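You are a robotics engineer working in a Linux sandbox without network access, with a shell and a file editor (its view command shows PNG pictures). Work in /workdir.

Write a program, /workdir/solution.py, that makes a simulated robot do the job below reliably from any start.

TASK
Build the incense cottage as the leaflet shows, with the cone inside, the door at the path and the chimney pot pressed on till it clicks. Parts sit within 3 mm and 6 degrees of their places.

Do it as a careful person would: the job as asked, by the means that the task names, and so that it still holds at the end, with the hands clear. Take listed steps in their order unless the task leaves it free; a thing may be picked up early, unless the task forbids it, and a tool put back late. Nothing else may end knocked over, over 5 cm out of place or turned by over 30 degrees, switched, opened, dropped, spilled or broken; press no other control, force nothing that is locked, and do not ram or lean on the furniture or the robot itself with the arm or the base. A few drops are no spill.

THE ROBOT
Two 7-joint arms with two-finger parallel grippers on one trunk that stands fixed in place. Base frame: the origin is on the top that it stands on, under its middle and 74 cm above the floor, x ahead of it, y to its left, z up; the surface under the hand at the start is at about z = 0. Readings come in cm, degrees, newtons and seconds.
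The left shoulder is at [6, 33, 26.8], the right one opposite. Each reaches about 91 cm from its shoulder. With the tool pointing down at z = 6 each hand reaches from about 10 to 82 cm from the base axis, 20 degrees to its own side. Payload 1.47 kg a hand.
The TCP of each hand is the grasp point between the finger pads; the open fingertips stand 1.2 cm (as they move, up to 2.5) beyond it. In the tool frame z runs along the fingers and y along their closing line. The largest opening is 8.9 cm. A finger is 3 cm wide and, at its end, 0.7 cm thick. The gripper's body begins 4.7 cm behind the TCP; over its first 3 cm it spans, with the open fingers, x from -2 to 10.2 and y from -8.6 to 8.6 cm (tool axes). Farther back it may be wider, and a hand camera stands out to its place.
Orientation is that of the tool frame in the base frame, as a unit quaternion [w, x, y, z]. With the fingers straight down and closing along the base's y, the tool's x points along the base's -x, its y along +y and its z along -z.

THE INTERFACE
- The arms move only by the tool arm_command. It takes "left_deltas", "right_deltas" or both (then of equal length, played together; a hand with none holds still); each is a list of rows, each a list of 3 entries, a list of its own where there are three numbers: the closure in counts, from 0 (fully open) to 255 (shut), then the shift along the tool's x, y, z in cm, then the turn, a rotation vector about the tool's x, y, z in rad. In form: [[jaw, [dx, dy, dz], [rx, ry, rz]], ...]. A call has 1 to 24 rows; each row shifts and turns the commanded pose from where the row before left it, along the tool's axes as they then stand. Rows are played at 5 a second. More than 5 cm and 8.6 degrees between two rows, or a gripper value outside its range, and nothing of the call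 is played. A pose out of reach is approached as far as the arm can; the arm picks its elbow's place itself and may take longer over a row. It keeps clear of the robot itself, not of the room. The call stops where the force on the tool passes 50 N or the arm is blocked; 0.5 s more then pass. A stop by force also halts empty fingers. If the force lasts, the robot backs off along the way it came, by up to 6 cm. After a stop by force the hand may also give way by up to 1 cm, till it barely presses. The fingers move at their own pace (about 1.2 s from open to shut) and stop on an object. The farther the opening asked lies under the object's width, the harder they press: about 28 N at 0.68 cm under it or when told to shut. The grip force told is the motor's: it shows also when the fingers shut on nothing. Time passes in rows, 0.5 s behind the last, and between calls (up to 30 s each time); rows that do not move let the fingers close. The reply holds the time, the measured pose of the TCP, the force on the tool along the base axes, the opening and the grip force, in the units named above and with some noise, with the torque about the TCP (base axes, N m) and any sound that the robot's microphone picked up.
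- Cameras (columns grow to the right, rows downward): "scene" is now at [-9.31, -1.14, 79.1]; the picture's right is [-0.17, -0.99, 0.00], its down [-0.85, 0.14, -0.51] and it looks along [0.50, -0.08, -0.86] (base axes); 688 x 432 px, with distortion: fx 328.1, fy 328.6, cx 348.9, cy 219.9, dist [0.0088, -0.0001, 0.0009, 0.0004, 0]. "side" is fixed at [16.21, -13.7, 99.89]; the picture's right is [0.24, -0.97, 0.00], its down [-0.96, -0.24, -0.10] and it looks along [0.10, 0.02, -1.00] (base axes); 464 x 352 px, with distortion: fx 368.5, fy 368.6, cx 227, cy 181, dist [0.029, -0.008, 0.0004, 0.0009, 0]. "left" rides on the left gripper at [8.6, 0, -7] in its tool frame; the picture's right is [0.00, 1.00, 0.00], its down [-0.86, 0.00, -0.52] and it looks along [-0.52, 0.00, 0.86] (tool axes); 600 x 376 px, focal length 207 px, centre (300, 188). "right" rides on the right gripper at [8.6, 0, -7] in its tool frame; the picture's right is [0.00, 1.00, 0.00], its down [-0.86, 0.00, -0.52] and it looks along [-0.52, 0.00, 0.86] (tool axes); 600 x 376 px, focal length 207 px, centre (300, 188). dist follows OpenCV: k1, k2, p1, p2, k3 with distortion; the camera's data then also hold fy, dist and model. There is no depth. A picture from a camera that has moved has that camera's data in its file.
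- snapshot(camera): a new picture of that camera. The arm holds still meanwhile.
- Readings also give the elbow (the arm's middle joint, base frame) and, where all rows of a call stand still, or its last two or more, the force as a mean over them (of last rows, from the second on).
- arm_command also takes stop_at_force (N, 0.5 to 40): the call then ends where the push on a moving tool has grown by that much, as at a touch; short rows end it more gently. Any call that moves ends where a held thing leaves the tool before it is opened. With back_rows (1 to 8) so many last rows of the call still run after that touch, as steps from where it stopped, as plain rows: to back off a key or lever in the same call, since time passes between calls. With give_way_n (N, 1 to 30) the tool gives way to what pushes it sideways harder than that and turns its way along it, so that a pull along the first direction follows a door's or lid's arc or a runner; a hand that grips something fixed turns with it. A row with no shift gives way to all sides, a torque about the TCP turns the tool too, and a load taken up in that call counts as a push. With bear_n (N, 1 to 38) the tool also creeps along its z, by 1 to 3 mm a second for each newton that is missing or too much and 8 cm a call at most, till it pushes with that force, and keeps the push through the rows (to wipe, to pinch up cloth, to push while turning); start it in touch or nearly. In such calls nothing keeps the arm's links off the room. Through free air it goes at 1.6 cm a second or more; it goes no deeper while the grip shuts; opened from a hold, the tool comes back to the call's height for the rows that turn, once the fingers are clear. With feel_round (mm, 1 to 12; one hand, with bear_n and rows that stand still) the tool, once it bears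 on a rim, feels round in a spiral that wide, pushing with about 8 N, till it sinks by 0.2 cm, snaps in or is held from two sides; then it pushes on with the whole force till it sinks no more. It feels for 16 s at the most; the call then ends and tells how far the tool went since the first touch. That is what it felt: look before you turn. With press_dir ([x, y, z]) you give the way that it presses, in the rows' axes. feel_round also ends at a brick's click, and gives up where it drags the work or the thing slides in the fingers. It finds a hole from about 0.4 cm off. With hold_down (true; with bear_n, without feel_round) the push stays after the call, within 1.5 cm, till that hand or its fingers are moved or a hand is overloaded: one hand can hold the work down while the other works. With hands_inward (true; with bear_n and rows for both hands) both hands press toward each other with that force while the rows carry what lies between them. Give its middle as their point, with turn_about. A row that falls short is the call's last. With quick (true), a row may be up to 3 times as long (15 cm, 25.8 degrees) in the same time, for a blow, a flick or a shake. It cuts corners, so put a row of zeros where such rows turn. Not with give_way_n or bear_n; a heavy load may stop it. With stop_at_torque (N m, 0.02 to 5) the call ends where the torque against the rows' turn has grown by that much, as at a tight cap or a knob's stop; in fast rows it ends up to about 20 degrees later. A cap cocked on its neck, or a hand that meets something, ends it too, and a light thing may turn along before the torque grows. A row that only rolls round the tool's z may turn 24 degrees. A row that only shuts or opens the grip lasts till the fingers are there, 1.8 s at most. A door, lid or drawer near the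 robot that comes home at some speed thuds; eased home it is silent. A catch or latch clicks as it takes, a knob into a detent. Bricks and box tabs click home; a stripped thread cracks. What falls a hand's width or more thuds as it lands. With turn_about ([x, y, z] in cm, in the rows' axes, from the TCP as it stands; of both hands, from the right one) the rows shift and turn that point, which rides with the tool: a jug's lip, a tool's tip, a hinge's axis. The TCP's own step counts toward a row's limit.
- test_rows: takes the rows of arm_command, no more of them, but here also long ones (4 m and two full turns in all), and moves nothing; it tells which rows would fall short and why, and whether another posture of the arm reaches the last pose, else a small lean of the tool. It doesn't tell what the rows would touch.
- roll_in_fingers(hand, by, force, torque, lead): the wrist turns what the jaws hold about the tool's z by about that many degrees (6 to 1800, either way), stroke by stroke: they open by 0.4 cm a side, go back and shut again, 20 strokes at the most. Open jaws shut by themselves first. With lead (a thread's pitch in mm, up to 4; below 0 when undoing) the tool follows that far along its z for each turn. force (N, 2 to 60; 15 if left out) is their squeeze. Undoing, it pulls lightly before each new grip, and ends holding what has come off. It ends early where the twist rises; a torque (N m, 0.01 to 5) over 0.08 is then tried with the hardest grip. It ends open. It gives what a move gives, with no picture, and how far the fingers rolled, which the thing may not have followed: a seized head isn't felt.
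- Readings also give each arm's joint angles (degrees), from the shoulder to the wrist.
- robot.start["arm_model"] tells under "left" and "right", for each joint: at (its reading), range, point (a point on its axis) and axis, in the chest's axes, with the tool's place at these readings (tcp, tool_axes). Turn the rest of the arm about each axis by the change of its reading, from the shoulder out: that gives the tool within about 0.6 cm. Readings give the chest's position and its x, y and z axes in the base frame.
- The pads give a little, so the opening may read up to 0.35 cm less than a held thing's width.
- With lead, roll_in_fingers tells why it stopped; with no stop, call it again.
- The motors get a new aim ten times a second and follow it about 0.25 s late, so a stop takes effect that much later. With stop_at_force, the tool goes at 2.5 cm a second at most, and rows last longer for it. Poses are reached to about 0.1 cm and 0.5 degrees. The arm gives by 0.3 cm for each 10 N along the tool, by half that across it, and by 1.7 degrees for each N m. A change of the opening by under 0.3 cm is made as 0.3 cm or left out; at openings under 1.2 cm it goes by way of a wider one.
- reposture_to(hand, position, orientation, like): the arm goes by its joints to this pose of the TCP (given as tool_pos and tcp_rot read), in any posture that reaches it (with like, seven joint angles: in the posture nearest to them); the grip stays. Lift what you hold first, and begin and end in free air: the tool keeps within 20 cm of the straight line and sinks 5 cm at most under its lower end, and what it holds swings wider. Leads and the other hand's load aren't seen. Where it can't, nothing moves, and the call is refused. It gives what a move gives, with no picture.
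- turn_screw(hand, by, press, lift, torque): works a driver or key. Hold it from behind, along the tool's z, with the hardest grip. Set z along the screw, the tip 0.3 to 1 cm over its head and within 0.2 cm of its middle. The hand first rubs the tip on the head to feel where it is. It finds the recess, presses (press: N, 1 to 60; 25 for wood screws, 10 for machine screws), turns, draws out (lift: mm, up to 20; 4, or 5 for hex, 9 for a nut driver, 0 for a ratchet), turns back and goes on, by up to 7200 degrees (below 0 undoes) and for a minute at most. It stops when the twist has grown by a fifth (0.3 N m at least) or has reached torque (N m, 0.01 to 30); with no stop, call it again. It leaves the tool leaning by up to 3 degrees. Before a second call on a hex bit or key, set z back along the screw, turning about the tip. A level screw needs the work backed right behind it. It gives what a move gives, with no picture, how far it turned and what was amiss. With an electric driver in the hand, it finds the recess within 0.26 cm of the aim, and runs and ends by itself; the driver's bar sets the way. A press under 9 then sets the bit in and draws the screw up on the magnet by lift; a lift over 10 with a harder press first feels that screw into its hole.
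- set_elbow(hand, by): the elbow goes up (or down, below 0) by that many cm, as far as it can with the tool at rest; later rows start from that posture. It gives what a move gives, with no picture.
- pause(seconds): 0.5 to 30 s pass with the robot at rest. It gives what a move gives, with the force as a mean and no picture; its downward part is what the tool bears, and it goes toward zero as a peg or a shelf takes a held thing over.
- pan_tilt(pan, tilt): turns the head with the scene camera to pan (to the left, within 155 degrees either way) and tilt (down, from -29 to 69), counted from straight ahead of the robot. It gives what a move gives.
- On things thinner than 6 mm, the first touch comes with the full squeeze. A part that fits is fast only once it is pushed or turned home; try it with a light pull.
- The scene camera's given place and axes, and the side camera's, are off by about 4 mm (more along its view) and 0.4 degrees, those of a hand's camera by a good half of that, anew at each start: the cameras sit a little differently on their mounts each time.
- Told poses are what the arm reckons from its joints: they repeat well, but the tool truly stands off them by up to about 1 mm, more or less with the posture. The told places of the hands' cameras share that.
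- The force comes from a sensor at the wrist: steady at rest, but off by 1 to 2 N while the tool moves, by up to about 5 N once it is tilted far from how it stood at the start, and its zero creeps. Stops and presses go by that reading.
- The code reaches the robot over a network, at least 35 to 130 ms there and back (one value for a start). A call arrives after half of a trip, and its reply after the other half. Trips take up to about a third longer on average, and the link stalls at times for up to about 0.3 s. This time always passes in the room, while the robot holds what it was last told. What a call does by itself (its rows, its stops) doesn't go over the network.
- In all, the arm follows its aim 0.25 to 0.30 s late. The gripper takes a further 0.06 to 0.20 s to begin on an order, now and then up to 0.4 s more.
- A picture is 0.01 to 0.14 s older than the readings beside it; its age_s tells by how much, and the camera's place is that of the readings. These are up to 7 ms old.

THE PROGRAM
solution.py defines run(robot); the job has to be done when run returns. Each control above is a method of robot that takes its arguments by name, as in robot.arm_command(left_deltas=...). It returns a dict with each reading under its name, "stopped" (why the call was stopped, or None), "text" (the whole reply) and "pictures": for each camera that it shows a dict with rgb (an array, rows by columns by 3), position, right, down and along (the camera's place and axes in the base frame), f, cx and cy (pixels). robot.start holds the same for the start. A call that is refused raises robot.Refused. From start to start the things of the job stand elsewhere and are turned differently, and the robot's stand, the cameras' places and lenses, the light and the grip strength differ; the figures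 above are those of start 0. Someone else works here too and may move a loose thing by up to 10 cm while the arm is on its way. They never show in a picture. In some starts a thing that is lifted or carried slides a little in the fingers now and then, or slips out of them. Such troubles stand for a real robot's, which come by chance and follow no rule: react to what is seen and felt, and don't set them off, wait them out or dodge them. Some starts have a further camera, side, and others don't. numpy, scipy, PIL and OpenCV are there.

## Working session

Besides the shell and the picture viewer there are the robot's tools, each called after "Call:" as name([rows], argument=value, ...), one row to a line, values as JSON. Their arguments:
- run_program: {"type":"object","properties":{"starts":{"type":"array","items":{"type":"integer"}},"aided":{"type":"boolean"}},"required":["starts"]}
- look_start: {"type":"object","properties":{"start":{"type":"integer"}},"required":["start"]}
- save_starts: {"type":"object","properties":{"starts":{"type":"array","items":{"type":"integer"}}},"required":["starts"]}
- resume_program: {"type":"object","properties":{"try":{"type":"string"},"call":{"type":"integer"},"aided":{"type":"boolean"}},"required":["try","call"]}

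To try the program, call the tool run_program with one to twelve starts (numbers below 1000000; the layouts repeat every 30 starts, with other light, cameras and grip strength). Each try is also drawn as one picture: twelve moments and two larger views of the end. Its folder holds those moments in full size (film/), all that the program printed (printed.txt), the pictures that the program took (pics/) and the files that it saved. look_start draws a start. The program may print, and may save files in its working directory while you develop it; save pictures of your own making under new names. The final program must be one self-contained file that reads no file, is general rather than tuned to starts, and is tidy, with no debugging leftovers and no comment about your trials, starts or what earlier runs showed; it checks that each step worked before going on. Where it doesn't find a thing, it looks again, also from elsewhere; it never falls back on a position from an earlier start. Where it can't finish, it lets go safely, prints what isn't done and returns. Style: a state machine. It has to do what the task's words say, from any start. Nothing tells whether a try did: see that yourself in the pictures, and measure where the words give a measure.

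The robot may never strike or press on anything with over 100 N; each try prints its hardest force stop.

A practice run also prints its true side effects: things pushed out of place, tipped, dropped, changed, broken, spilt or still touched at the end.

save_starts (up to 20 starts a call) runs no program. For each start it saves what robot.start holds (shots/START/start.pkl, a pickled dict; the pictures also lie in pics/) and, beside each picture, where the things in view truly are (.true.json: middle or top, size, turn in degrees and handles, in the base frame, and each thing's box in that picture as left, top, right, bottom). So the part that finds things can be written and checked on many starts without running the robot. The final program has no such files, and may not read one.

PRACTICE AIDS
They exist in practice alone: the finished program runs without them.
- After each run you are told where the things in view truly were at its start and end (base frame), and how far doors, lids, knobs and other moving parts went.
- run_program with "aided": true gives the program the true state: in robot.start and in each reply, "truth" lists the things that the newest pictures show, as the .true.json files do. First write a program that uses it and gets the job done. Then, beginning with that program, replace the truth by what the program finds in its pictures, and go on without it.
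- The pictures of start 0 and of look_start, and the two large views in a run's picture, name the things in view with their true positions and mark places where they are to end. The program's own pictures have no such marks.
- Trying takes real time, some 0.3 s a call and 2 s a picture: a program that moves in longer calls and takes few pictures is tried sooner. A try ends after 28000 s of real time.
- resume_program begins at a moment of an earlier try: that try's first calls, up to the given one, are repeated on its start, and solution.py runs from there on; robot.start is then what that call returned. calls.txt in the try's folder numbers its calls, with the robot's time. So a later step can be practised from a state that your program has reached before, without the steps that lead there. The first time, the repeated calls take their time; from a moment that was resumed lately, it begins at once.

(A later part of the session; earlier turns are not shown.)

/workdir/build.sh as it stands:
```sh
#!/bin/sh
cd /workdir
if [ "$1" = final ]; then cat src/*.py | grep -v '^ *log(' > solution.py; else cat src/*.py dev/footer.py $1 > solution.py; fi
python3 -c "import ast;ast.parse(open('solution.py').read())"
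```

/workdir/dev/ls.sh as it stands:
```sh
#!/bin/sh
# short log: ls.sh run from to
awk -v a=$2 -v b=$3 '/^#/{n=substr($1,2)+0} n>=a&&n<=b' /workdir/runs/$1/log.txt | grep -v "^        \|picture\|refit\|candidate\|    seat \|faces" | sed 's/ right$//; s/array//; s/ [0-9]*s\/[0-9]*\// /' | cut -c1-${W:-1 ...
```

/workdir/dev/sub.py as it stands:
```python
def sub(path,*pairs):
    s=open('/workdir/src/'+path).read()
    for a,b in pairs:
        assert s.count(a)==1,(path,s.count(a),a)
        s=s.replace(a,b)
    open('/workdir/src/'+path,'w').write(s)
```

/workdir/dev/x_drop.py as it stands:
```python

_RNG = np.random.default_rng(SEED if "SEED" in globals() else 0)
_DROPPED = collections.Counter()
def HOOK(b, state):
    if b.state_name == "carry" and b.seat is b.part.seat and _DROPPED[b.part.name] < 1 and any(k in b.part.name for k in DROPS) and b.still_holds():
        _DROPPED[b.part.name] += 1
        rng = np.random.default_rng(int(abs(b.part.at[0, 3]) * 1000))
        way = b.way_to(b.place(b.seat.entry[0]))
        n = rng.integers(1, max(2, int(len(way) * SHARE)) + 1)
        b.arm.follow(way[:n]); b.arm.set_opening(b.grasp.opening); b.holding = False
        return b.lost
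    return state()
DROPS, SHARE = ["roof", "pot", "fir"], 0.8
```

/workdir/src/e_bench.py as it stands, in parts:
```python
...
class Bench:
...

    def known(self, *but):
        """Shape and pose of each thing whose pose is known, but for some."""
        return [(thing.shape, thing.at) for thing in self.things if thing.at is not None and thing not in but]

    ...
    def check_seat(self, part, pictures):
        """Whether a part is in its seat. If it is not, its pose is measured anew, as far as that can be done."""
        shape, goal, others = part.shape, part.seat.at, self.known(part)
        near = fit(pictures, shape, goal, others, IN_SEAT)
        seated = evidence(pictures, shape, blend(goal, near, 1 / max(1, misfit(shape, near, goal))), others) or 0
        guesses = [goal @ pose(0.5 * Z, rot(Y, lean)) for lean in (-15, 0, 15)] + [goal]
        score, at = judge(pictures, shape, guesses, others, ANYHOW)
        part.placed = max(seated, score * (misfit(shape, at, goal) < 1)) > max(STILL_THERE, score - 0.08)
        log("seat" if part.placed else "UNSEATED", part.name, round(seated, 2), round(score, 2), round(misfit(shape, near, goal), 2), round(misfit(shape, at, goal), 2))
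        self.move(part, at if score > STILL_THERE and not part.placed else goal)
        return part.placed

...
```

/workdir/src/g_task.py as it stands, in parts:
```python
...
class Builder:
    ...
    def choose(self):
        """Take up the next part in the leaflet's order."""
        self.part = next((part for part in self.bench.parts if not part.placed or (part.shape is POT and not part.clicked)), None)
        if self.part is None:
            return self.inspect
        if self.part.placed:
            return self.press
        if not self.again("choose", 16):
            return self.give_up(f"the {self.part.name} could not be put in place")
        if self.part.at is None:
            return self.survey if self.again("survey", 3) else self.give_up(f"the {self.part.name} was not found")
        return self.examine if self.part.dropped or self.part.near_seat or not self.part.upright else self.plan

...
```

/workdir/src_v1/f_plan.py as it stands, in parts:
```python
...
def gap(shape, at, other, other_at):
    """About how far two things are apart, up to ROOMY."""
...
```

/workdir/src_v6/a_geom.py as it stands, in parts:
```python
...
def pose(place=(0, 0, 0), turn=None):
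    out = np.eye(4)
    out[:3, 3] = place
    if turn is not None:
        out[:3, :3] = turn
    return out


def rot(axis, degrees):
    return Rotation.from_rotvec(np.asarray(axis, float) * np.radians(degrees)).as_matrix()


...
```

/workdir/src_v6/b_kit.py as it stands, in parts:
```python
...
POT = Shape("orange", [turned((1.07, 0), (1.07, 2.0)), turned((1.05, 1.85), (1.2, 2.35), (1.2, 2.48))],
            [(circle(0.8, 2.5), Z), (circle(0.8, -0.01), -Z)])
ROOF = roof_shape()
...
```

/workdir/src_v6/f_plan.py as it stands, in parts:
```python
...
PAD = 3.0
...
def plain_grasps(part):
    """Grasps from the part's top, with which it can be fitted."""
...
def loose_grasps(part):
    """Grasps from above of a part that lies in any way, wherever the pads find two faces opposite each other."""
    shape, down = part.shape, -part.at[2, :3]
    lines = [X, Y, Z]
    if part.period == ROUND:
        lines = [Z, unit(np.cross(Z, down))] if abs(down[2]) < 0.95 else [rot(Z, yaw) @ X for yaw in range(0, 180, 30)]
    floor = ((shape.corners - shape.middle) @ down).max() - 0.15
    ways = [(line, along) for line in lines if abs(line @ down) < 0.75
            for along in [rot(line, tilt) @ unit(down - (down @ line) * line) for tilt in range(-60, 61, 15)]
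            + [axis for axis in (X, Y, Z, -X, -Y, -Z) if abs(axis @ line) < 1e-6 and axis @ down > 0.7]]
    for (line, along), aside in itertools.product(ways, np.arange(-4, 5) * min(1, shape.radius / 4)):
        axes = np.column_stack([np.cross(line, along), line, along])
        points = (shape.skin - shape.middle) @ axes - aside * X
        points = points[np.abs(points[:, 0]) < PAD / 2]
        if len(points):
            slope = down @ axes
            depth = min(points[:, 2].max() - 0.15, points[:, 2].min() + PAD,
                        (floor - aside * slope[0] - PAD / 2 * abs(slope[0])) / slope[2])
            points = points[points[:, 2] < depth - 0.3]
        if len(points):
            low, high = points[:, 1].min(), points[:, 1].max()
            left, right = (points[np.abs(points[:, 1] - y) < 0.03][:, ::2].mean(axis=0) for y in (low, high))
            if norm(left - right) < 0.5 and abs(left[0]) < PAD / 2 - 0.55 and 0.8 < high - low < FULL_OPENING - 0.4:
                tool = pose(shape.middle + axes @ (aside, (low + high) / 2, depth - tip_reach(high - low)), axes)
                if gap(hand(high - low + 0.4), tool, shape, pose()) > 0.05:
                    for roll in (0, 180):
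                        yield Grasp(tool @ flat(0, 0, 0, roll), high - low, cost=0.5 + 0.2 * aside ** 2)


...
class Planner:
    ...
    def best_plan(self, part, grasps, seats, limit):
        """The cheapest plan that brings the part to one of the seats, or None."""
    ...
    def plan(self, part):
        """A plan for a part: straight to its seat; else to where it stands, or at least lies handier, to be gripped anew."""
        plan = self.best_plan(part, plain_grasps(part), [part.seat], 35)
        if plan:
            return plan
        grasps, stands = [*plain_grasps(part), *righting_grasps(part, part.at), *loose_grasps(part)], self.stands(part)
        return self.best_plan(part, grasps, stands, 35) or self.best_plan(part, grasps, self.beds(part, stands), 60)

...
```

Call:
run_program(starts=[70,71], aided=true)

```text
start 70: the program ran to its end; ended at 481 s after 285 calls; force stops 0; side effects: none; picture: runs/044_start70/film.png
truly, at the start (base frame, cm): cottage base middle [30.8, -22.8, 1.2], turned -95.0 degrees; door wall middle [29.4, 2.1, 4.9], turned -101.0 degrees; two-window wall middle [34.5, 1.1, 4.9], turned -101.0 degrees; end wall middle [38.4, -41.6, 4.9], turned -85.0 degrees; end wall middle [43.6, -41.2, 4.9], turned -85.0 degrees; tall fir middle [39.6, 0.0, 6.0], turned -101.0 degrees; short fir middle [33.2, -42.0, 4.5], turned -85.0 degrees; burner cup middle [17.5, -34.9, 1.1], turned 5.0 degrees; incense cone middle [12.1, -15.0, 1.7], turned -54.0 degrees; cottage roof middle [49.8, -16.8, 3.6], turned -93.0 degrees; chimney pot middle [50.6, -33.6, 1.3], turned 116.0 degrees; wall rack middle [34.5, 1.1, 1.0], turned -101.0 degrees; tumbler top middle [42.0, 14.0, 1.0], turned -90.0 degrees;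 jar lid middle [33.5, 14.0, 1.7], turned -90.0 degrees; mould divider middle [40.4, -63.5, 4.7], turned -90.0 degrees; mould divider middle [35.8, -63.5, 4.7], turned -90.0 degrees
truly, at the end (base frame, cm): cottage base middle [30.7, -22.8, 1.2], turned -95.0 degrees; door wall middle [28.9, -19.4, 5.3], turned 85.0 degrees; two-window wall middle [36.0, -20.0, 5.3], turned -95.0 degrees; end wall middle [31.9, -24.5, 5.3], turned -5.0 degrees; end wall middle [32.8, -14.9, 5.3], turned 175.0 degrees; tall fir middle [34.2, -29.9, 6.4], turned 86.0 degrees; short fir middle [27.5, -30.2, 4.9], turned -95.0 degrees; incense cone middle [32.4, -19.6, 4.7], turned 6.0 degrees; cottage roof middle [32.4, -19.7, 12.0], turned 85.0 degrees; chimney pot middle [32.4, -19.7, 15.9], turned -54.0 degrees; panel rack middle [38.4, -41.6, 1.0], turned -85.0 degrees; cottage leaflet middle [64.9, -22.0, 13.3], turned -90.0 degrees; wall rack middle [34.5, 1.1, 1.0], turned -101.0 degrees; vanity slab middle [36.0, 39.0, 1.0], turned -90.0 degrees
47:FELT [0.1  0.17 0.01]; 57:retry door wall; snap; 88:FELT [-0.07 -0.    0.05] | cpu 32 real 433

start 71: the program ran to its end; ended at 500 s after 301 calls; force stops 0; side effects: none; picture: runs/044_start71/film.png
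truly, at the start (base frame, cm): cottage base middle [34.5, -11.3, 1.2], turned -95.0 degrees; door wall middle [32.2, 12.3, 4.9], turned -93.0 degrees; two-window wall middle [37.4, 12.1, 4.9], turned -93.0 degrees; end wall middle [28.0, -32.6, 4.9], turned -87.0 degrees; end wall middle [33.2, -32.3, 4.9], turned -87.0 degrees; tall fir middle [42.6, 11.9, 6.0], turned -93.0 degrees; short fir middle [22.8, -32.8, 4.5], turned -87.0 degrees; burner cup middle [46.5, 2.7, 1.1], turned 6.0 degrees; incense cone middle [29.2, 3.4, 1.7], turned -163.0 degrees; cottage roof middle [49.9, -8.7, 3.6], turned -90.0 degrees; chimney pot middle [44.2, -30.6, 1.3], turned 18.0 degrees; mould divider middle [40.4, -53.5, 4.7], turned -90.0 degrees; mould divider middle [35.8, -53.5, 4.7], turned -90.0 degrees; mould divider middle [31.2, -53.5, 4.7], turned -90.0 degrees; divider rack middle [33.5, -53.5, 1.0], turned -90.0 degrees; mould divider middle [26.6, -53.5, 4.7], turned -90.0 degrees
truly, at the end (base frame, cm): cottage base middle [34.6, -11.3, 1.2], turned -95.0 degrees; door wall middle [32.7, -8.0, 5.3], turned -95.0 degrees; two-window wall middle [39.8, -8.6, 5.3], turned 85.0 degrees; end wall middle [35.9, -13.0, 5.3], turned -5.0 degrees; end wall middle [36.7, -3.5, 5.3], turned 175.0 degrees; tall fir middle [37.9, -18.5, 6.4], turned 85.0 degrees; short fir middle [31.4, -18.7, 4.9], turned 85.0 degrees; burner cup middle [36.2, -8.2, 2.6], turned -1.0 degrees; incense cone middle [36.3, -8.3, 4.7], turned -144.0 degrees; cottage roof middle [36.3, -8.2, 12.0], turned 84.0 degrees; chimney pot middle [36.3, -8.2, 15.9], turned -169.0 degrees; cottage leaflet middle [64.9, -12.0, 13.3], turned -90.0 degrees; vanity slab middle [36.0, 49.0, 1.0], turned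 -90.0 degrees; panel rack middle [28.0, -32.6, 1.0], turned -87.0 degrees; wall rack middle [37.4, 12.1, 1.0], turned -93.0 degrees
7:TAKE FAILED None None; 8:survey burner cu; 42:FELT [-0.03  0.08 -0.02]; snap | cpu 32 real 440
```

```bash
cd /workdir && python3 dev/chk.py 044; dev/ls.sh 044_start71 5 14 | cut -c1-220; dev/ls.sh 044_start70 54 62 | cut -c1-220
```

```text
044_start70 worst 0.14 pot 15.9 []
044_start71 worst 0.12 pot 15.9 []
#5 14 plan burner cup | option 0.2 base [36. -8.  2.]  tilts 0 0 rolls 226.0 226.0
#6 14 approach burner cup
#7 14 take burner cup | TAKE FAILED None None
#8 14 survey burner cup
#10 16 plan burner cup | option 1.7 base [36. -8.  2.]  tilts 0 0 rolls 41.0 46.0
#11 16 approach burner cup
#12 16 take burner cup | gripped 2.81 [0.2, 0.0, 0.3] [-0.017  0.033 -0.043]
#13 16 carry burner cup
#14 16 align burner cup | in hand 0.88 [ 0.   -0.04 -0.07] [ 0.1  0.  -0. ]
#54 22 carry door wall
#55 22 align door wall | in hand 0.83 [ 0.29 -0.04 -0.95] [0.1 0.1 0.3]
#56 22 insert door wall | insert short [ 0.08 -0.02  5.66] []
#57 22 retry door wall
#58 22 align door wall | in hand 0.85 [0.   0.03 0.01] [0.3 0.  0.4]
#59 23 insert door wall | insert short [-0.   -0.01  0.05] []
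#61 23 verify door wall
```

```bash
cd /workdir && grep -n -A8 "^#6 \|^#7 " runs/044_start71/log.txt | head -40 | cut -c1-200; grep -A5 "^#5[3-8] " runs/044_start70/log.txt | cut -c1-200; cat dev/pic.py
```

```text
49:#6 55s/50/14 approach burner cup right
50-    picture 8 ([46.5, 2.7, 1.1], 6.0, 0, 'in tool', [-0.0, -0.1, 9.46])
51-    refit burner cup 0.94 [-0.02  0.01 -0.  ] 2.5
52:#7 74s/54/14 take burner cup right
53-    picture 9 ([40.6, 3.8, 1.1], 1.0, 0, 'in tool', [0.82, -6.05, 2.49])
54-    refit burner cup 0.36 [-0.   -0.   -0.01] 0.5
55-    TAKE FAILED None None
56-#8 79s/57/14 survey burner cup right
57-    picture 10 ([40.6, 3.8, 1.1], 1.0, 0, 'in tool', [0.51, -15.25, 31.82])
58-    picture 11 ([40.6, 3.8, 1.1], 1.0, 0, 'in tool', [-16.56, -37.9, 31.9])
59-    picture 12 ([40.6, 3.8, 1.1], 1.0, 0, 'in tool', [1.94, 7.87, 31.92])
60-    refit base 0.95 [ 0.   -0.    0.04] 0.0
#53 261s/238/22 take door wall right
    picture 34 ([29.4, 2.1, 4.9], -101.0, 0, 'in tool', [0.09, -0.07, 3.5])
    refit door wall 0.95 [ 0.   -0.   -0.02] 0.1
    gripped 0.86 [-0.3, -0.1, 0.0] [ 0.01   0.025 -0.019]
#54 268s/243/22 carry door wall right
#55 275s/251/22 align door wall right
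    picture 35 ([28.9, -19.5, 13.9], 86.0, 0, 'in tool', [0.07, 0.0, 3.55])
    refit base 0.96 [ 0.03  0.04 -0.  ] 0.1
    in hand 0.83 [ 0.29 -0.04 -0.95] [0.1 0.1 0.3]
#56 275s/252/22 insert door wall right
    insert short [ 0.08 -0.02  5.66] []
#57 282s/259/22 retry door wall right
#58 284s/261/22 align door wall right
    picture 36 ([28.7, -19.7, 14.8], 85.0, 0, 'in tool', [-0.01, 0.04, 3.57])
    refit base 1.0 [-0.02 -0.02 -0.  ] 0.1
    in hand 0.85 [0.   0.03 0.01] [0.3 0.  0.4]
#59 284s/261/23 insert door wall right
    insert short [-0.   -0.01  0.05] []
# pic.py run i j k ... : montage of recorded pictures with the known things drawn in
exec(open('/workdir/dev/lib.py').read())
R=load(sys.argv[1]); B=Bench(); ims=[]
for k in sys.argv[2:]:
    d=R[int(k)]; p=picture(d)
    th=[(t.shape,at) for t,(n,at,_) in zip(B.things,d['things']) if at is not None]
    ims.append(draw(p,th if os.environ.get('D') else [],1))
cv2.imwrite('/tmp/a.png',mont(ims,2))
```

```bash
cd /workdir && rm -rf src_v7 && cp -r src src_v7 && ./build.sh dev/x_drop.py
```

```text
(no output)
```

Call:
run_program(starts=[66,67,69,72], aided=true)

```text
start 66: the program ran to its end; ended at 1225 s after 696 calls; force stops 0; side effects: none; picture: runs/045_start66/film.png
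truly, at the start (base frame, cm): cottage base middle [29.0, -12.0, 1.2], turned -90.0 degrees; door wall middle [27.8, 13.4, 4.9], turned -124.0 degrees; two-window wall middle [32.1, 10.4, 4.9], turned -124.0 degrees; end wall middle [31.6, -32.8, 4.9], turned -83.0 degrees; end wall middle [36.7, -32.2, 4.9], turned -83.0 degrees; tall fir middle [36.4, 7.5, 6.0], turned -124.0 degrees; short fir middle [26.4, -33.5, 4.5], turned -83.0 degrees; burner cup middle [7.7, -20.2, 1.1], turned 150.0 degrees; incense cone middle [13.6, -3.5, 1.7], turned 84.0 degrees; cottage roof middle [45.5, -8.0, 3.6], turned -90.0 degrees; chimney pot middle [46.6, -25.7, 1.3], turned -1.0 degrees; cottage leaflet middle [59.9, -12.0, 13.3], turned -90.0 degrees; mould divider middle [35.4, -53.5, 4.7], turned -90.0 degrees; mould divider middle [30.8, -53.5, 4.7], turned -90.0 degrees; mould divider middle [26.2, -53.5, 4.7], turned -90.0 degrees; divider rack middle [28.5, -53.5, 1.0], turned -90.0 degrees
truly, at the end (base frame, cm): cottage base middle [29.0, -12.0, 1.2], turned -90.0 degrees; door wall middle [26.9, -8.8, 5.3], turned -90.0 degrees; two-window wall middle [34.0, -8.7, 5.3], turned -89.0 degrees; end wall middle [30.5, -13.5, 5.3], turned -1.0 degrees; end wall middle [30.4, -4.0, 5.3], turned -180.0 degrees; tall fir middle [33.1, -18.7, 6.4], turned -89.0 degrees; short fir middle [26.6, -19.6, 4.9], turned -89.0 degrees; burner cup middle [30.5, -8.7, 2.6], turned 10.0 degrees; incense cone middle [30.4, -8.8, 4.7], turned -56.0 degrees; cottage roof middle [30.4, -8.6, 12.0], turned 90.0 degrees; chimney pot middle [30.4, -8.6, 15.9], turned -75.0 degrees; vanity slab middle [31.0, 49.0, 1.0], turned -90.0 degrees; panel rack middle [31.7, -33.1, 1.0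], turned -83.0 degrees; cottage leaflet middle [59.9, -12.0, 13.3], turned -90.0 degrees; wall rack middle [32.2, 10.3, 1.0], turned -125.0 degrees; cotton jar middle [32.0, 32.5, 2.5], turned -90.0 degrees
46:FELT [0.02 0.02 0.  ]; 63:lost roof; 63:LOST roof [34.97 -7.95 17.62]; 64:survey roof; 64:UNSEATED outer end wall 0.39 0.46 0.11 2.33; 64:UNSEATED two-window wall 0.3 0.43 0.15 1.21; 66:examine two-windo; 66:UNSEATED two-window wall 0.43 0.61 0.28 3.77; 85:examine outer end; 85:UNSEATED outer end wall 0.29 0.42 0.12 1.41; 95:examine outer end; 101:FELT [-0.41  0.23 -0.01]; 114:examine roof; thud; 128:lost chimney p; 128:LOST chimney pot [ 43.93 -21.03  20.15]; 129:survey chimney p; 131:examine chimney p; 139:UNTWIST [58.1, -22.9, -18.5, 121.5, -7.4, 80; 140:survey chimney p; 142:examine chimney p; 158:settle chimney p; 159:retry chimney p; snap; 168:SET elbow [-14.7, -27.7, 47.5]; 171:lost short fir; 171:LOST short fir [ 27.64 -24.44   9.68]; 172:survey short fir; 174:examine short fir; 188:lost tall fir; 188:LOST tall fir [ 35.37 -13.13  20.54]; 189:survey tall fir; 191:examine tall  | cpu 139 real 1075

start 67: the program ran to its end; ended at 773 s after 347 calls; force stops 0; side effects: none; picture: runs/045_start67/film.png
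truly, at the start (base frame, cm): cottage base middle [36.0, -12.0, 1.2], turned -90.0 degrees; door wall middle [33.2, 6.8, 4.9], turned -68.0 degrees; two-window wall middle [38.0, 8.8, 4.9], turned -68.0 degrees; end wall middle [37.5, -31.8, 4.9], turned -103.0 degrees; end wall middle [42.6, -32.9, 4.9], turned -103.0 degrees; tall fir middle [42.8, 10.8, 6.0], turned -68.0 degrees; short fir middle [32.4, -30.6, 4.5], turned -103.0 degrees; burner cup middle [18.1, -29.4, 1.1], turned 53.0 degrees; incense cone middle [18.6, -16.3, 1.7], turned 137.0 degrees; cottage roof middle [50.5, -8.0, 3.6], turned -90.0 degrees; chimney pot middle [51.2, -25.8, 1.3], turned -76.0 degrees; mould divider middle [40.4, -53.5, 4.7], turned -90.0 degrees; mould divider middle [35.8, -53.5, 4.7], turned -90.0 degrees; mould divider middle [31.2, -53.5, 4.7], turned -90.0 degrees; cottage leaflet middle [64.9, -12.0, 13.3], turned -90.0 degrees; mould divider middle [26.6, -53.5, 4.7], turned -90.0 degrees
truly, at the end (base frame, cm): cottage base middle [36.0, -12.0, 1.2], turned -90.0 degrees; door wall middle [33.8, -8.8, 5.3], turned 90.0 degrees; two-window wall middle [40.9, -8.7, 5.3], turned 90.0 degrees; end wall middle [37.3, -4.0, 5.3], turned -180.0 degrees; end wall middle [37.4, -13.6, 5.3], turned 1.0 degrees; tall fir middle [42.8, 10.8, 6.0], turned -68.0 degrees; short fir middle [32.4, -30.6, 4.5], turned -103.0 degrees; burner cup middle [37.4, -8.8, 2.6], turned 46.0 degrees; cottage roof middle [53.6, -6.9, 3.2], turned -178.0 degrees; chimney pot middle [51.2, -25.8, 1.3], turned -76.0 degrees; cottage leaflet middle [65.4, -12.1, 13.3], turned -90.0 degrees; vanity slab middle [36.0, 49.0, 1.0], turned -90.0 degrees; wall rack middle [38.0, 8.8, 1.0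], turned -68.0 degrees; panel rack middle [37.5, -31.8, 1.0], turned -103.0 degrees
Not done: the hand cannot get at the roof. Not in place: roof, chimney pot, short fir, tall fir.
55:FELT [ 0.16 -0.08 -0.08]; 63:lost roof; 63:LOST roof [43.5  -8.21 17.74]; 64:survey roof; 66:examine roof; 68:DRAG [53.5 -6.9 11.4] [50.5 -6.9 11.4]; 69:survey roof; 71:examine roof; 73:DRAG [53.5 -6.9 11.2] [50.5 -6.9 11.2]; 74:survey roof; 76:examine roof; 78:DRAG [53.5 -7.  11.7] [50.5 -7.  11.7]; 79:survey roof; 81:examine roof; 83:DRAG [53.5 -7.1 11.4] [50.5 -7.1 11.4]; 84:survey roof; 86:examine roof | cpu 194 real 721

start 69: the program ran to its end; ended at 1071 s after 609 calls; force stops 0; side effects: none; picture: runs/045_start69/film.png
truly, at the start (base frame, cm): cottage base middle [34.2, -10.8, 1.2], turned -92.0 degrees; door wall middle [26.6, 12.5, 4.9], turned -93.0 degrees; two-window wall middle [31.8, 12.2, 4.9], turned -93.0 degrees; end wall middle [27.6, -32.3, 4.9], turned -82.0 degrees; end wall middle [32.8, -31.5, 4.9], turned -82.0 degrees; tall fir middle [37.0, 11.8, 6.0], turned -93.0 degrees; short fir middle [22.5, -33.0, 4.5], turned -82.0 degrees; burner cup middle [20.2, -16.2, 1.1], turned 56.0 degrees; incense cone middle [15.4, -25.7, 1.7], turned -166.0 degrees; cottage roof middle [49.3, -11.2, 3.6], turned -103.0 degrees; chimney pot middle [49.1, -21.6, 1.3], turned -33.0 degrees; mould divider middle [40.4, -53.5, 4.7], turned -90.0 degrees; mould divider middle [35.8, -53.5, 4.7], turned -90.0 degrees; mould divider middle [31.2, -53.5, 4.7], turned -90.0 degrees; mould divider middle [26.6, -53.5, 4.7], turned -90.0 degrees; cottage leaflet middle [64.9, -12.0, 13.3], turned -90.0 degrees
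truly, at the end (base frame, cm): cottage base middle [34.2, -10.8, 1.2], turned -92.0 degrees; door wall middle [32.2, -7.5, 5.3], turned -91.0 degrees; two-window wall middle [39.3, -7.7, 5.3], turned 89.0 degrees; end wall middle [35.6, -12.3, 5.3], turned -2.0 degrees; end wall middle [35.9, -2.8, 5.3], turned 178.0 degrees; tall fir middle [38.1, -17.6, 6.4], turned 88.0 degrees; short fir middle [31.5, -18.2, 4.9], turned 89.0 degrees; burner cup middle [35.8, -7.6, 2.6], turned 57.0 degrees; incense cone middle [35.7, -7.5, 4.7], turned -176.0 degrees; cottage roof middle [35.8, -7.5, 12.0], turned 88.0 degrees; chimney pot middle [35.8, -7.5, 15.9], turned 71.0 degrees; vanity slab middle [36.0, 49.0, 1.0], turned -90.0 degrees; cottage leaflet middle [65.0, -12.0, 13.3], turned -90.0 degrees; panel rack middle [27.6, -32.2, 1.0], turned -82.0 degrees; wall rack middle [31.8, 12.1, 1.0], turned -93.0 degrees
thud; 63:lost roof; 63:LOST roof [ 48.92 -10.96  17.69]; 64:survey roof; 66:examine roof; thud; 80:lost chimney p; 80:LOST chimney pot [ 39.57 -10.35  20.08]; 81:survey chimney p; 83:examine chimney p; 93:examine chimney p; snap; 118:lost short fir; 118:LOST short fir [ 30.11 -23.56  10.28]; 119:survey short fir; 121:examine short fir; 123:DRAG [ 34.1 -23.    3.5] [ 43.8 -25.6   3.5]; 124:survey short fir; 126:examine short fir; 136:examine short fir; 143:lost short fir; 143:LOST short fir [ 35.31 -31.21   5.11]; 144:survey short fir; 144:STOP  the held thing left the tool; the comm; 146:examine short fir; thud; 160:lost tall fir; 160:LOST tall fir [38.01  9.22 26.5 ]; 161:survey tall fir; 161:UNTWIST [114.6, -48.3, -52.0, 118.7, -36.4, ; 163:examine tall fir | cpu 128 real 891

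start 72: the program ran to its end; ended at 674 s after 417 calls; force stops 0; side effects: none; picture: runs/045_start72/film.png
truly, at the start (base frame, cm): cottage base middle [34.7, -13.3, 1.2], turned -95.0 degrees; door wall middle [29.9, 9.2, 4.9], turned -82.0 degrees; two-window wall middle [35.0, 9.9, 4.9], turned -82.0 degrees; end wall middle [27.1, -33.9, 4.9], turned -89.0 degrees; end wall middle [32.3, -33.8, 4.9], turned -89.0 degrees; tall fir middle [40.2, 10.6, 6.0], turned -82.0 degrees; short fir middle [21.9, -34.0, 4.5], turned -89.0 degrees; burner cup middle [19.7, -9.4, 1.1], turned 83.0 degrees; incense cone middle [14.9, -12.3, 1.7], turned 67.0 degrees; cottage roof middle [49.5, -13.4, 3.6], turned -92.0 degrees; chimney pot middle [49.3, -23.5, 1.3], turned 103.0 degrees; mould divider middle [40.4, -53.5, 4.7], turned -90.0 degrees; mould divider middle [35.8, -53.5, 4.7], turned -90.0 degrees; mould divider middle [31.2, -53.5, 4.7], turned -90.0 degrees; mould divider middle [26.6, -53.5, 4.7], turned -90.0 degrees; divider rack middle [33.5, -53.5, 1.0], turned -90.0 degrees
truly, at the end (base frame, cm): cottage base middle [34.7, -13.3, 1.2], turned -95.0 degrees; door wall middle [32.8, -9.9, 5.3], turned -96.0 degrees; two-window wall middle [39.3, -10.5, 5.3], turned 85.0 degrees; end wall middle [35.8, -15.5, 5.3], turned -5.0 degrees; end wall middle [21.1, -4.3, 3.7], turned -5.0 degrees; tall fir middle [40.2, 10.6, 6.0], turned -82.0 degrees; short fir middle [21.9, -34.0, 4.5], turned -89.0 degrees; burner cup middle [36.3, -10.2, 2.6], turned 82.0 degrees; incense cone middle [36.4, -10.2, 4.7], turned 67.0 degrees; cottage roof middle [45.0, -7.3, 6.4], turned -13.0 degrees; chimney pot middle [49.3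, -23.5, 1.3], turned 103.0 degrees; vanity slab middle [36.0, 49.0, 1.0], turned -90.0 degrees; wall rack middle [35.0, 9.9, 1.0], turned -82.0 degrees; panel rack middle [27.1, -33.9, 1.0], turned -89.0 degrees; jar lid middle [33.5, 24.0, 1.7], turned -90.0 degrees
Not done: the outer end wall does not go in. Not in place: outer end wall, roof, chimney pot, short fir, tall fir.
55:FELT [ 0.01 -0.29  0.06]; 63:lost roof; 63:LOST roof [ 40.61 -10.81  17.66]; 64:survey roof; 64:UNSEATED outer end wall 0.4 0.64 0.05 2.93; 64:UNSEATED two-window wall 0.28 0.43 0.12 8.48; 66:examine two-windo; 68:examine outer end; 68:UNSEATED outer end wall 0.43 0.52 0.1 3.49; 75:retry outer end; 78:retry outer end; 81:retry outer end; 84:retry outer end; 87:retry outer end; 90:retry outer end; 93:retry outer end; 96:retry outer end; 98:lost outer end; 98:LOST outer end wall [20.95 -4.36  7.37]; 99:survey outer end; 101:examine outer end; 108:retry outer end; 111:retry outer end; 114:retry outer end; 117:retry outer end; 120:retry outer end; 123:retry outer end; 126:retry outer end; 129:retry outer end; 131:lost outer end; 131:LOST outer end wall [21.03 -4.29  7.26]; 132:survey outer end; 134:examine outer end; 141:retry outer end; 144:retry outer end; 147:retry outer end; 150:retry | cpu 68 real 630
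```

```bash
cd /workdir && for d in runs/*; do if [ -f $d/log.txt ]; then n=$(grep -c "held thing left" $d/log.txt); if [ $n -gt 0 ]; then echo "$d: $(grep -B3 -A3 'held thing left' $d/log.txt | grep '^#' | awk '{print $1,$3,$4,$5}' | tr '\n' ';' | cut -c1-220)"; fi; fi; done; ls runs | wc -l
```

```text
runs/016_start7: #8 carry burner cup;#9 lost burner cup;#10 survey burner cup;#15 carry burner cup;#16 lost burner cup;#17 survey burner cup;#26 carry burner cup;#27 lost burner cup;#28 survey burner cup;
runs/023_start9: #8 carry burner cup;#9 lost burner cup;#10 survey burner cup;
runs/025_start6: #0 insert burner cup;
runs/027_start10: #8 carry burner cup;#9 lost burner cup;#10 survey burner cup;#15 carry burner cup;#16 lost burner cup;#17 survey burner cup;
runs/027_start7: #8 carry burner cup;#9 lost burner cup;#10 survey burner cup;#51 carry inner end;#52 lost inner end;#53 survey inner end;
runs/029_start50: #35 carry outer end;#36 lost outer end;#37 survey outer end;#109 carry tall fir;#110 lost tall fir;#111 survey tall fir;
runs/036_start53: #35 carry outer end;#36 lost outer end;#37 survey outer end;#43 carry outer end;#44 lost outer end;#45 survey outer end;
runs/039_start60: #231 carry roof right;#232 lost roof right;#233 survey roof right;
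runs/039_start61: #37 take incense cone;#38 survey incense cone;#90 carry two-window wall;#91 lost two-window wall;#92 survey two-window wall;#98 carry two-window wall;#99 lost two-window wall;#100 survey two-window wall;#234 lost chimney
runs/045_start69: #143 lost short fir;#144 survey short fir;
95
```

View /workdir/runs/045_start72/film.png

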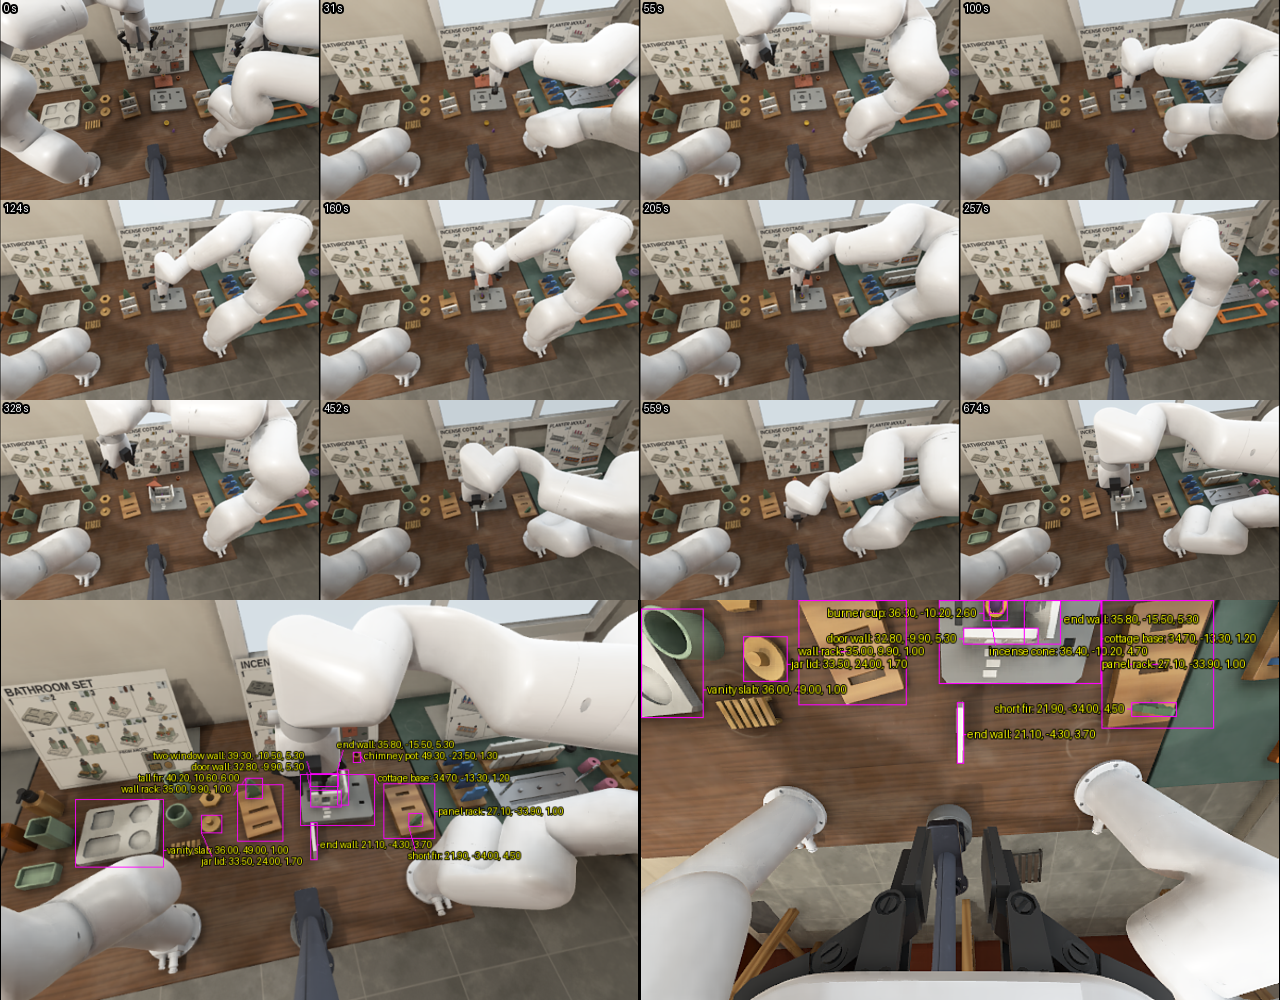

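```bash
cd /workdir && grep -A12 "^#68 " runs/045_start72/log.txt | cut -c1-160; grep -A12 "^#66 \|^#85 " runs/045_start66/log.txt | cut -c1-160
```

```text
#68 365s/335/41 examine outer end wall right
    picture 47 ([36.8, -4.4, 5.5], -5.0, 20, 'in tool', [2.72, 1.09, 12.22])
    picture 48 ([36.8, -4.4, 5.5], -5.0, 20, 'in tool', [4.14, 0.37, 12.29])
    picture 49 ([36.8, -4.4, 5.5], -5.0, 20, 'in tool', [3.43, -1.0, 12.27])
    picture 50 ([36.8, -4.4, 5.5], -5.0, 20, 'in tool', [1.96, -0.53, 12.21])
    refit base 0.84 [-0.03 -0.03 -0.02] 0.0
    UNSEATED outer end wall 0.43 0.52 0.1 3.49
    fallen outer end wall 0.81 (array([36.8, -4.1,  5.5]), 15)
#69 380s/348/46 plan outer end wall right
    option 3.5 base [37. -6.  2.]  tilts 15 0 rolls 124.0 133.0
#70 380s/350/46 approach outer end wall right
    picture 51 ([36.8, -4.4, 5.5], -5.0, 20, 'in tool', [-0.4, -1.43, 10.35])
    refit outer end wall 0.93 [-0.13 -0.5   0.12] 4.9
#66 333s/317/41 examine two-window wall right
    picture 43 ([33.4, -8.7, 5.3], 90.0, 11, 'in tool', [3.03, 0.41, 11.98])
    picture 44 ([33.4, -8.7, 5.3], 90.0, 11, 'in tool', [2.45, 0.05, 11.99])
    picture 45 ([33.4, -8.7, 5.3], 90.0, 11, 'in tool', [2.93, -0.57, 11.97])
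    picture 46 ([33.4, -8.7, 5.3], 90.0, 11, 'in tool', [3.56, -0.07, 11.97])
    refit base 0.84 [-0.03 -0.04 -0.01] 0.0
    UNSEATED two-window wall 0.43 0.61 0.28 3.77
    fallen two-window wall 0.92 (array([33.4, -8.7,  5.3]), 10)
#67 370s/340/46 plan two-window wall right
    option 8.9 rack [28. 13.  2.] makeshift tilts 10 0 rolls 226.0 170.0
#68 370s/344/47 approach two-window wall right
    picture 47 ([33.4, -8.7, 5.3], 90.0, 11, 'in tool', [1.96, -1.2, 10.17])
    refit two-window wall 0.94 [-0.   -0.03 -0.01] 0.4
--
#85 448s/418/49 examine outer end wall right
    picture 57 ([29.4, 0.3, 2.7], 168.0, 95, 'in tool', [-1.35, -1.33, 14.59])
    picture 58 ([30.5, -13.5, 5.3], -1.0, 0, 'in tool', [3.47, 9.55, 11.92])
    picture 59 ([30.5, -13.5, 5.3], -1.0, 0, 'in tool', [-6.34, 1.36, 12.0])
    picture 60 ([30.5, -13.5, 5.3], -1.0, 0, 'in tool', [0.8, -9.15, 12.05])
    refit base 0.86 [-0.03 -0.01  0.02] 0.1
    UNSEATED outer end wall 0.29 0.42 0.12 1.41
    fallen outer end wall 0.88 (array([29.3,  0.3,  2.7]), 94)
#86 463s/433/56 plan outer end wall right
    option 6.0 table [12.  3.  0.] makeshift tilts 16 14 rolls 277.0 191.0
#87 463s/443/62 approach outer end wall right
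    picture 61 ([29.4, 0.3, 2.7], 168.0, 95, 'in tool', [-2.29, 0.11, 9.44])
    refit outer end wall 0.89 [ 0.   -0.01  0.02] 0.4
```

```bash
cd /workdir && grep -A9 "^#66 \|^#68 " runs/045_start67/log.txt | cut -c1-160; grep -A8 "^#66 " runs/045_start72/log.txt | cut -c1-160; D=1 python3 dev/pic.py 045_start67 43 44 45 46
```

```text
#66 344s/338/38 examine roof right
    picture 43 ([53.6, -6.6, 3.2], -173.0, 138, 'in tool', [2.76, -0.14, 13.58])
    picture 44 ([53.6, -6.6, 3.2], -173.0, 138, 'in tool', [3.06, -0.23, 12.08])
    picture 45 ([53.6, -6.6, 3.2], -173.0, 138, 'in tool', [3.26, -0.02, 12.07])
    picture 46 ([53.6, -6.6, 3.2], -173.0, 138, 'in tool', [2.91, 0.3, 13.6])
    fallen roof 0.82 (array([53.5, -6.9,  3.1]), 139)
#67 377s/365/49 plan roof right
#68 377s/372/56 drag roof right
    DRAG [53.5 -6.9 11.4] [50.5 -6.9 11.4]
    dragged [50.38 -6.86  9.83] [-0.6  0.6  0.1]
#69 422s/398/59 survey roof right
    picture 47 ([53.6, -6.7, 3.2], -175.0, 138, 'in tool', [13.64, -5.32, 29.78])
    picture 48 ([53.6, -6.7, 3.2], -175.0, 138, 'in tool', [-0.35, -36.07, 29.69])
    picture 49 ([53.6, -6.7, 3.2], -175.0, 138, 'in tool', [5.58, 23.68, 29.86])
    refit base 0.87 [-0.01 -0.01 -0.02] 0.0
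    refit rack 0.89 [-0.02  0.02 -0.06] 0.0
    refit rack 0.86 [-0.01 -0.02 -0.  ] 0.1
#66 329s/316/40 examine two-window wall right
    picture 43 ([39.4, -10.5, 5.3], 85.0, 9, 'in tool', [2.92, 0.47, 11.99])
    picture 44 ([39.4, -10.5, 5.3], 85.0, 9, 'in tool', [2.41, 0.02, 12.04])
    picture 45 ([39.4, -10.5, 5.3], 85.0, 9, 'in tool', [2.96, -0.48, 11.97])
    picture 46 ([39.4, -10.5, 5.3], 85.0, 9, 'in tool', [3.54, -0.07, 12.0])
    refit base 0.82 [0.   0.04 0.01] 0.4
    seat two-window wall 0.55 0.62 0.22 0.3
#67 365s/335/41 choose two-window wall right
#68 365s/335/41 examine outer end wall right
```

View /tmp/a.png

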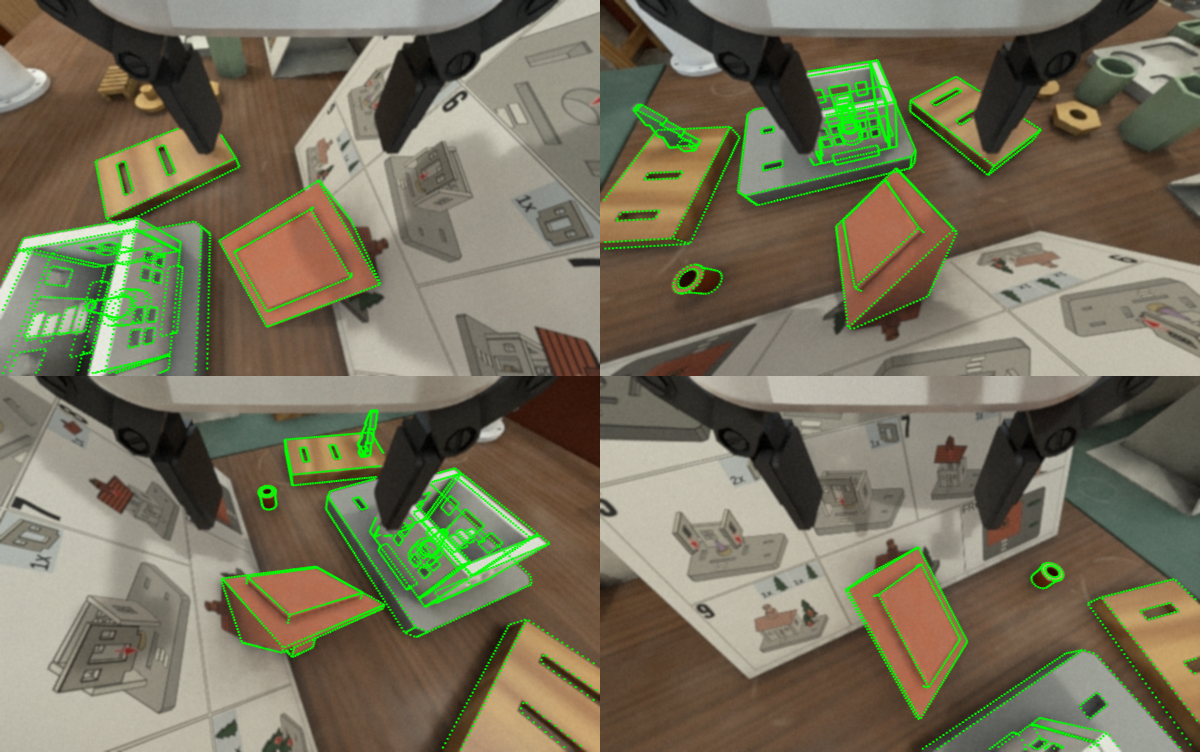

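```bash
cd /workdir && cat > /tmp/e3.py <<'EOF'
exec(open('/workdir/dev/sub.py').read())
sub('f_plan.py',
("""            slope = down @ axes
            depth = min(points[:, 2].max() - 0.15, points[:, 2].min() + PAD,
""","""            slope, bite = down @ axes, 0.6 if shape is ROOF and along[2] > 0.99 else PAD
            depth = min(points[:, 2].max() - 0.15, points[:, 2].min() + bite,
"""),
('''        """A plan for a part: straight to its seat; else to where it stands, or at least lies handier, to be gripped anew."""
        plan = self.best_plan(part, plain_grasps(part), [part.seat], 35)
''','''        """A plan for a part: straight to its seat, if it is its turn; else to where it stands, or at least lies handier."""
        plan = part is self.bench.next_part() and self.best_plan(part, plain_grasps(part), [part.seat], 35)
'''))
sub('e_bench.py',
("""    def known(self, *but):""",'''    def next_part(self):
        return next((part for part in self.parts if not part.placed or (part.shape is POT and not part.clicked)), None)

    def stray_part(self):
        """A loose part that rests against the cottage, if there is one: the last in order."""
        built = [part for part in self.parts if part.at is not None and part.near_seat]
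        return next((part for part in reversed(self.parts) if part.at is not None and not part.placed and any(
            other is not part and gap(part.shape, part.at, other.shape, other.at) < 0.4 for other in built)), None)

    def known(self, *but):'''),
("[goal @ pose(0.5 * Z, rot(Y, lean)) for lean in (-15, 0, 15)] + [goal]","[goal @ step for k in (-1, 0, 1) for step in (pose(0.5 * Z, rot(Y, 15 * k)), pose(turn=rot(X, 10 * k)))]"))
sub('g_task.py',
('''        """Take up the next part in the leaflet's order."""
        self.part = next((part for part in self.bench.parts if not part.placed or (part.shape is POT and not part.clicked)), None)
''','''        """Take up the next part in the leaflet's order, but first one that has fallen against the cottage."""
        self.part = self.bench.stray_part() or self.bench.next_part()
'''))
EOF
python3 /tmp/e3.py && ./build.sh && cat dev/t23.py | head -40; cat dev/lib.py
```

```text
# t23.py [seeds] [v] : coverage of recovery planning for the simulated falls
exec(open('/workdir/dev/fall.py').read().split("if __name__=='__main__':\n    F=")[0])
exec("def chain"+open('/workdir/dev/t21.py').read().split("def chain")[1].split("if __name__")[0])
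F=pickle.load(open('/workdir/dev/falls.pkl','rb'))
def one(seed):
    s,k,at=F[seed]; arm,b,part=staged(s,k); part.at=at; t0=time.time()
    m=carry(at,part.shape.middle).round(1); tl=round(between(at[:3,2],Z))
    near=[t.name for t in b.things if t is not part and gap(part.shape,at,t.shape,t.at)<0.15]
    out=chain(arm,b,part)
    return seed,s,part.name,m,tl,near,out,'%.0fs'%(time.time()-t0)
if __name__=='__main__':
    C=collections.defaultdict(collections.Counter)
    with multiprocessing.Pool(2) as pool:
        for r in pool.imap(one,[s for s in F if len(sys.argv)<2 or s in eval(sys.argv[1])]):
            C[r[2]][r[6][-1],len(r[6])]+=1
            if r[6][-1]!='seat' or len(sys.argv)>2: print(*r)
    for k in C: print(k,dict(C[k]))
"""Loads the sources into one namespace for offline work."""
import glob,json,pickle,sys,time,os
os.chdir('/workdir')
for _f in sorted(glob.glob('/workdir/src/*.py')):
    exec(compile(open(_f).read(),_f,'exec'))
SH={'cottage base':(BASE,0),'door wall':(DOOR_WALL,2),'two-window wall':(WINDOW_WALL,2),'end wall':(END_WALL,2),'tall fir':(TALL_FIR,2),'short fir':(SHORT_FIR,2),'burner cup':(CUP,0),'incense cone':(CONE,0),'cottage roof':(ROOF,0),'chimney pot':(POT,0)}
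def truth(s):
    th={}
    for f in glob.glob(f'/workdir/shots/{s%30}/pics/*.true.json'):
        for t in json.load(open(f))['things']: th[(t['name'],tuple(t['centre']))]=t
    out=[(t['name'],SH[t['name']][0],flat(*t['centre'][:2],SH[t['name']][1],t['yaw'])) for t in th.values() if t['name'] in SH]
    for n,_,at in list(out):
        if n=='two-window wall': out.append(('rack',RACK,shifted(at,[0,0,-2])))
        if n=='short fir': out.append(('rack',RACK,at@pose([0,5.2,-2])))
    return out
def tool_of(r,h):
    w,x,y,z=r[h+'_tcp_rot']; return pose(r[h+'_tool_pos'],Rotation.from_quat([x,y,z,w]).as_matrix())
def draw(p,things,scale=2,col=(0,255,0),im=None,others=()):
    if im is None: im=cv2.resize(np.clip(p.rgb,0,255).astype(np.uint8)[...,::-1],None,fx=scale,fy=scale,interpolation=cv2.INTER_CUBIC)
    for sh,at in things:
        i,px,n,rim=p.outline(sh,at,others)
        for q in px: cv2.circle(im,tuple(np.int32(np.round(((q+.5)*scale-.5)*8))),4,col,-1,cv2.LINE_AA,3)
    return im
def mont(ims,cols,flip=True):
    ims=[i[::-1,::-1] if flip else i for i in ims]
    h=max(i.shape[0] for i in ims); w=max(i.shape[1] for i in ims)
    out=np.zeros(((len(ims)+cols-1)//cols*h,cols*w,3),np.uint8)
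    for k,i in enumerate(ims): out[k//cols*h:k//cols*h+i.shape[0],k%cols*w:k%cols*w+i.shape[1]]=i
    return out
def show(at): return '(%.2f %.2f %.2f yaw %.1f tilt %.1f)'%(*at[:3,3],yaw_of(at),between(at[:3,2],Z))
def load(run):
    return pickle.load(open(glob.glob(f'/workdir/runs/{run}*/rec.pkl')[0],'rb'))
def picture(d,camera=None):
    if camera is None:
        camera=Camera(); camera.correction=d['correction']; camera.grey=d['grey']; camera.calibrated=d['calibrated']
    return Picture(d['data'],camera,d['tool'],d['opening'])
def crop(p,pt,things,half=45,sc=7,extra=(),others=()):
    im=draw(p,things,sc,others=others)
    for pts,col in extra:
        for q in p.project(pts): cv2.circle(im,tuple(np.int32(np.round(((q+.5)*sc-.5)*8))),6,col,-1,cv2.LINE_AA,3)
    c=(p.project(pt)*sc).astype(int); h=half*sc
    return im[max(0,c[1]-h):c[1]+h,max(0,c[0]-h):c[0]+h]
def thing(d,name): return [at for n,at,_ in d['things'] if n==name][0]
def log(*a): pass
SH["wall rack"],SH["panel rack"]=[(r,0) for r in RACKS]
SIZE_MID={CUP:1.1,CONE:1.7,POT:1.25,ROOF:3.6,BASE:1.2,**{r:1.0 for r in RACKS},TALL_FIR:3.975,SHORT_FIR:2.475,WINDOW_WALL:2.875,DOOR_WALL:2.875,END_WALL:2.875}
def true_things(d):
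    """upright things of a picture's truth: name, shape, pose"""
    return [(t['name'],SH[t['name']][0],flat(*t['centre'][:2],t['centre'][2]-SIZE_MID[SH[t['name']][0]],t['yaw'])) for t in d['truth'] or [] if t['name'] in SH and t['tilt']<3]
def calibrated(R):
    d=[d for d in R if d['calibrated'] and d['arm']=='right'][0]
    c=Camera(); c.correction=d['correction']; c.grey=d['grey']; c.calibrated=True; return c
```

```bash
cd /workdir && sed -n '/def chain/,/__main__/p' dev/t21.py; grep -n -A14 "def staged" dev/fall.py
```

```text
def chain(arm,b,part):
    P=Planner(b,arm); out=[]
    for _ in range(5):
        p=(part.period==ROUND and b.square_up(part)) or P.plan(part)
        if p is None:
            ps=P.drags(part); return out+(['%d %s'%(len(ps),(ps[0][1]-ps[0][0])[:2,3].round()),'PUSH'] if ps else ['NONE'])
        if p.seat is part.seat: return out+['seat']
        t0=part.at@p.grasp.tool; part.at=p.seat.at@p.spin
        out.append('%s%s(%.0f %.0f°>%.0f°)'%(p.seat.host.name,'' if part.upright else '-bed',p.cost,between(t0[:3,2],-Z),between((part.at@p.grasp.tool)[:3,2],-Z)))
    return out+['LOOP']
if __name__=='__main__':
19:def staged(s,k):
20-    arm,b=setup(s)
21-    if any(t.at is None for t in b.things) or not b.leaflet_foot: return None
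22-    for p in b.parts[:k]: p.placed=True; b.move(p,p.seat.at)
23-    return arm,b,b.parts[k]
24-def sample(seed):
25-    rng=np.random.default_rng(seed); s=int(rng.integers(30)); k=int(rng.integers(10)); x=staged(s,k)
26-    if not x: return None
27-    arm,b,part=x; P=Planner(b,arm)
28-    if part.period==ROUND: b.square_up(part)
29-    p=P.plan(part)
30-    if p is None or p.seat is not part.seat: return None
31-    g=p.grasp.tool; start=raised(part.at@g,1.5); way=[start]+P.way(start,p.seat.at@p.seat.entry[0]@p.spin@g,p.grasp.width,(part,g),False)
32-    fine=[blend(a,c,t) for a,c in zip(way,way[1:]) for n in [max(1,int(max(apart(a,c)[0]/3,apart(a,c)[1]/8)+1))] for t in np.arange(n)/n]
33-    i=min(len(fine)-2,int(rng.integers(2,7)) if rng.random()<.6 else int(rng.integers(2,len(fine)+1)))
```

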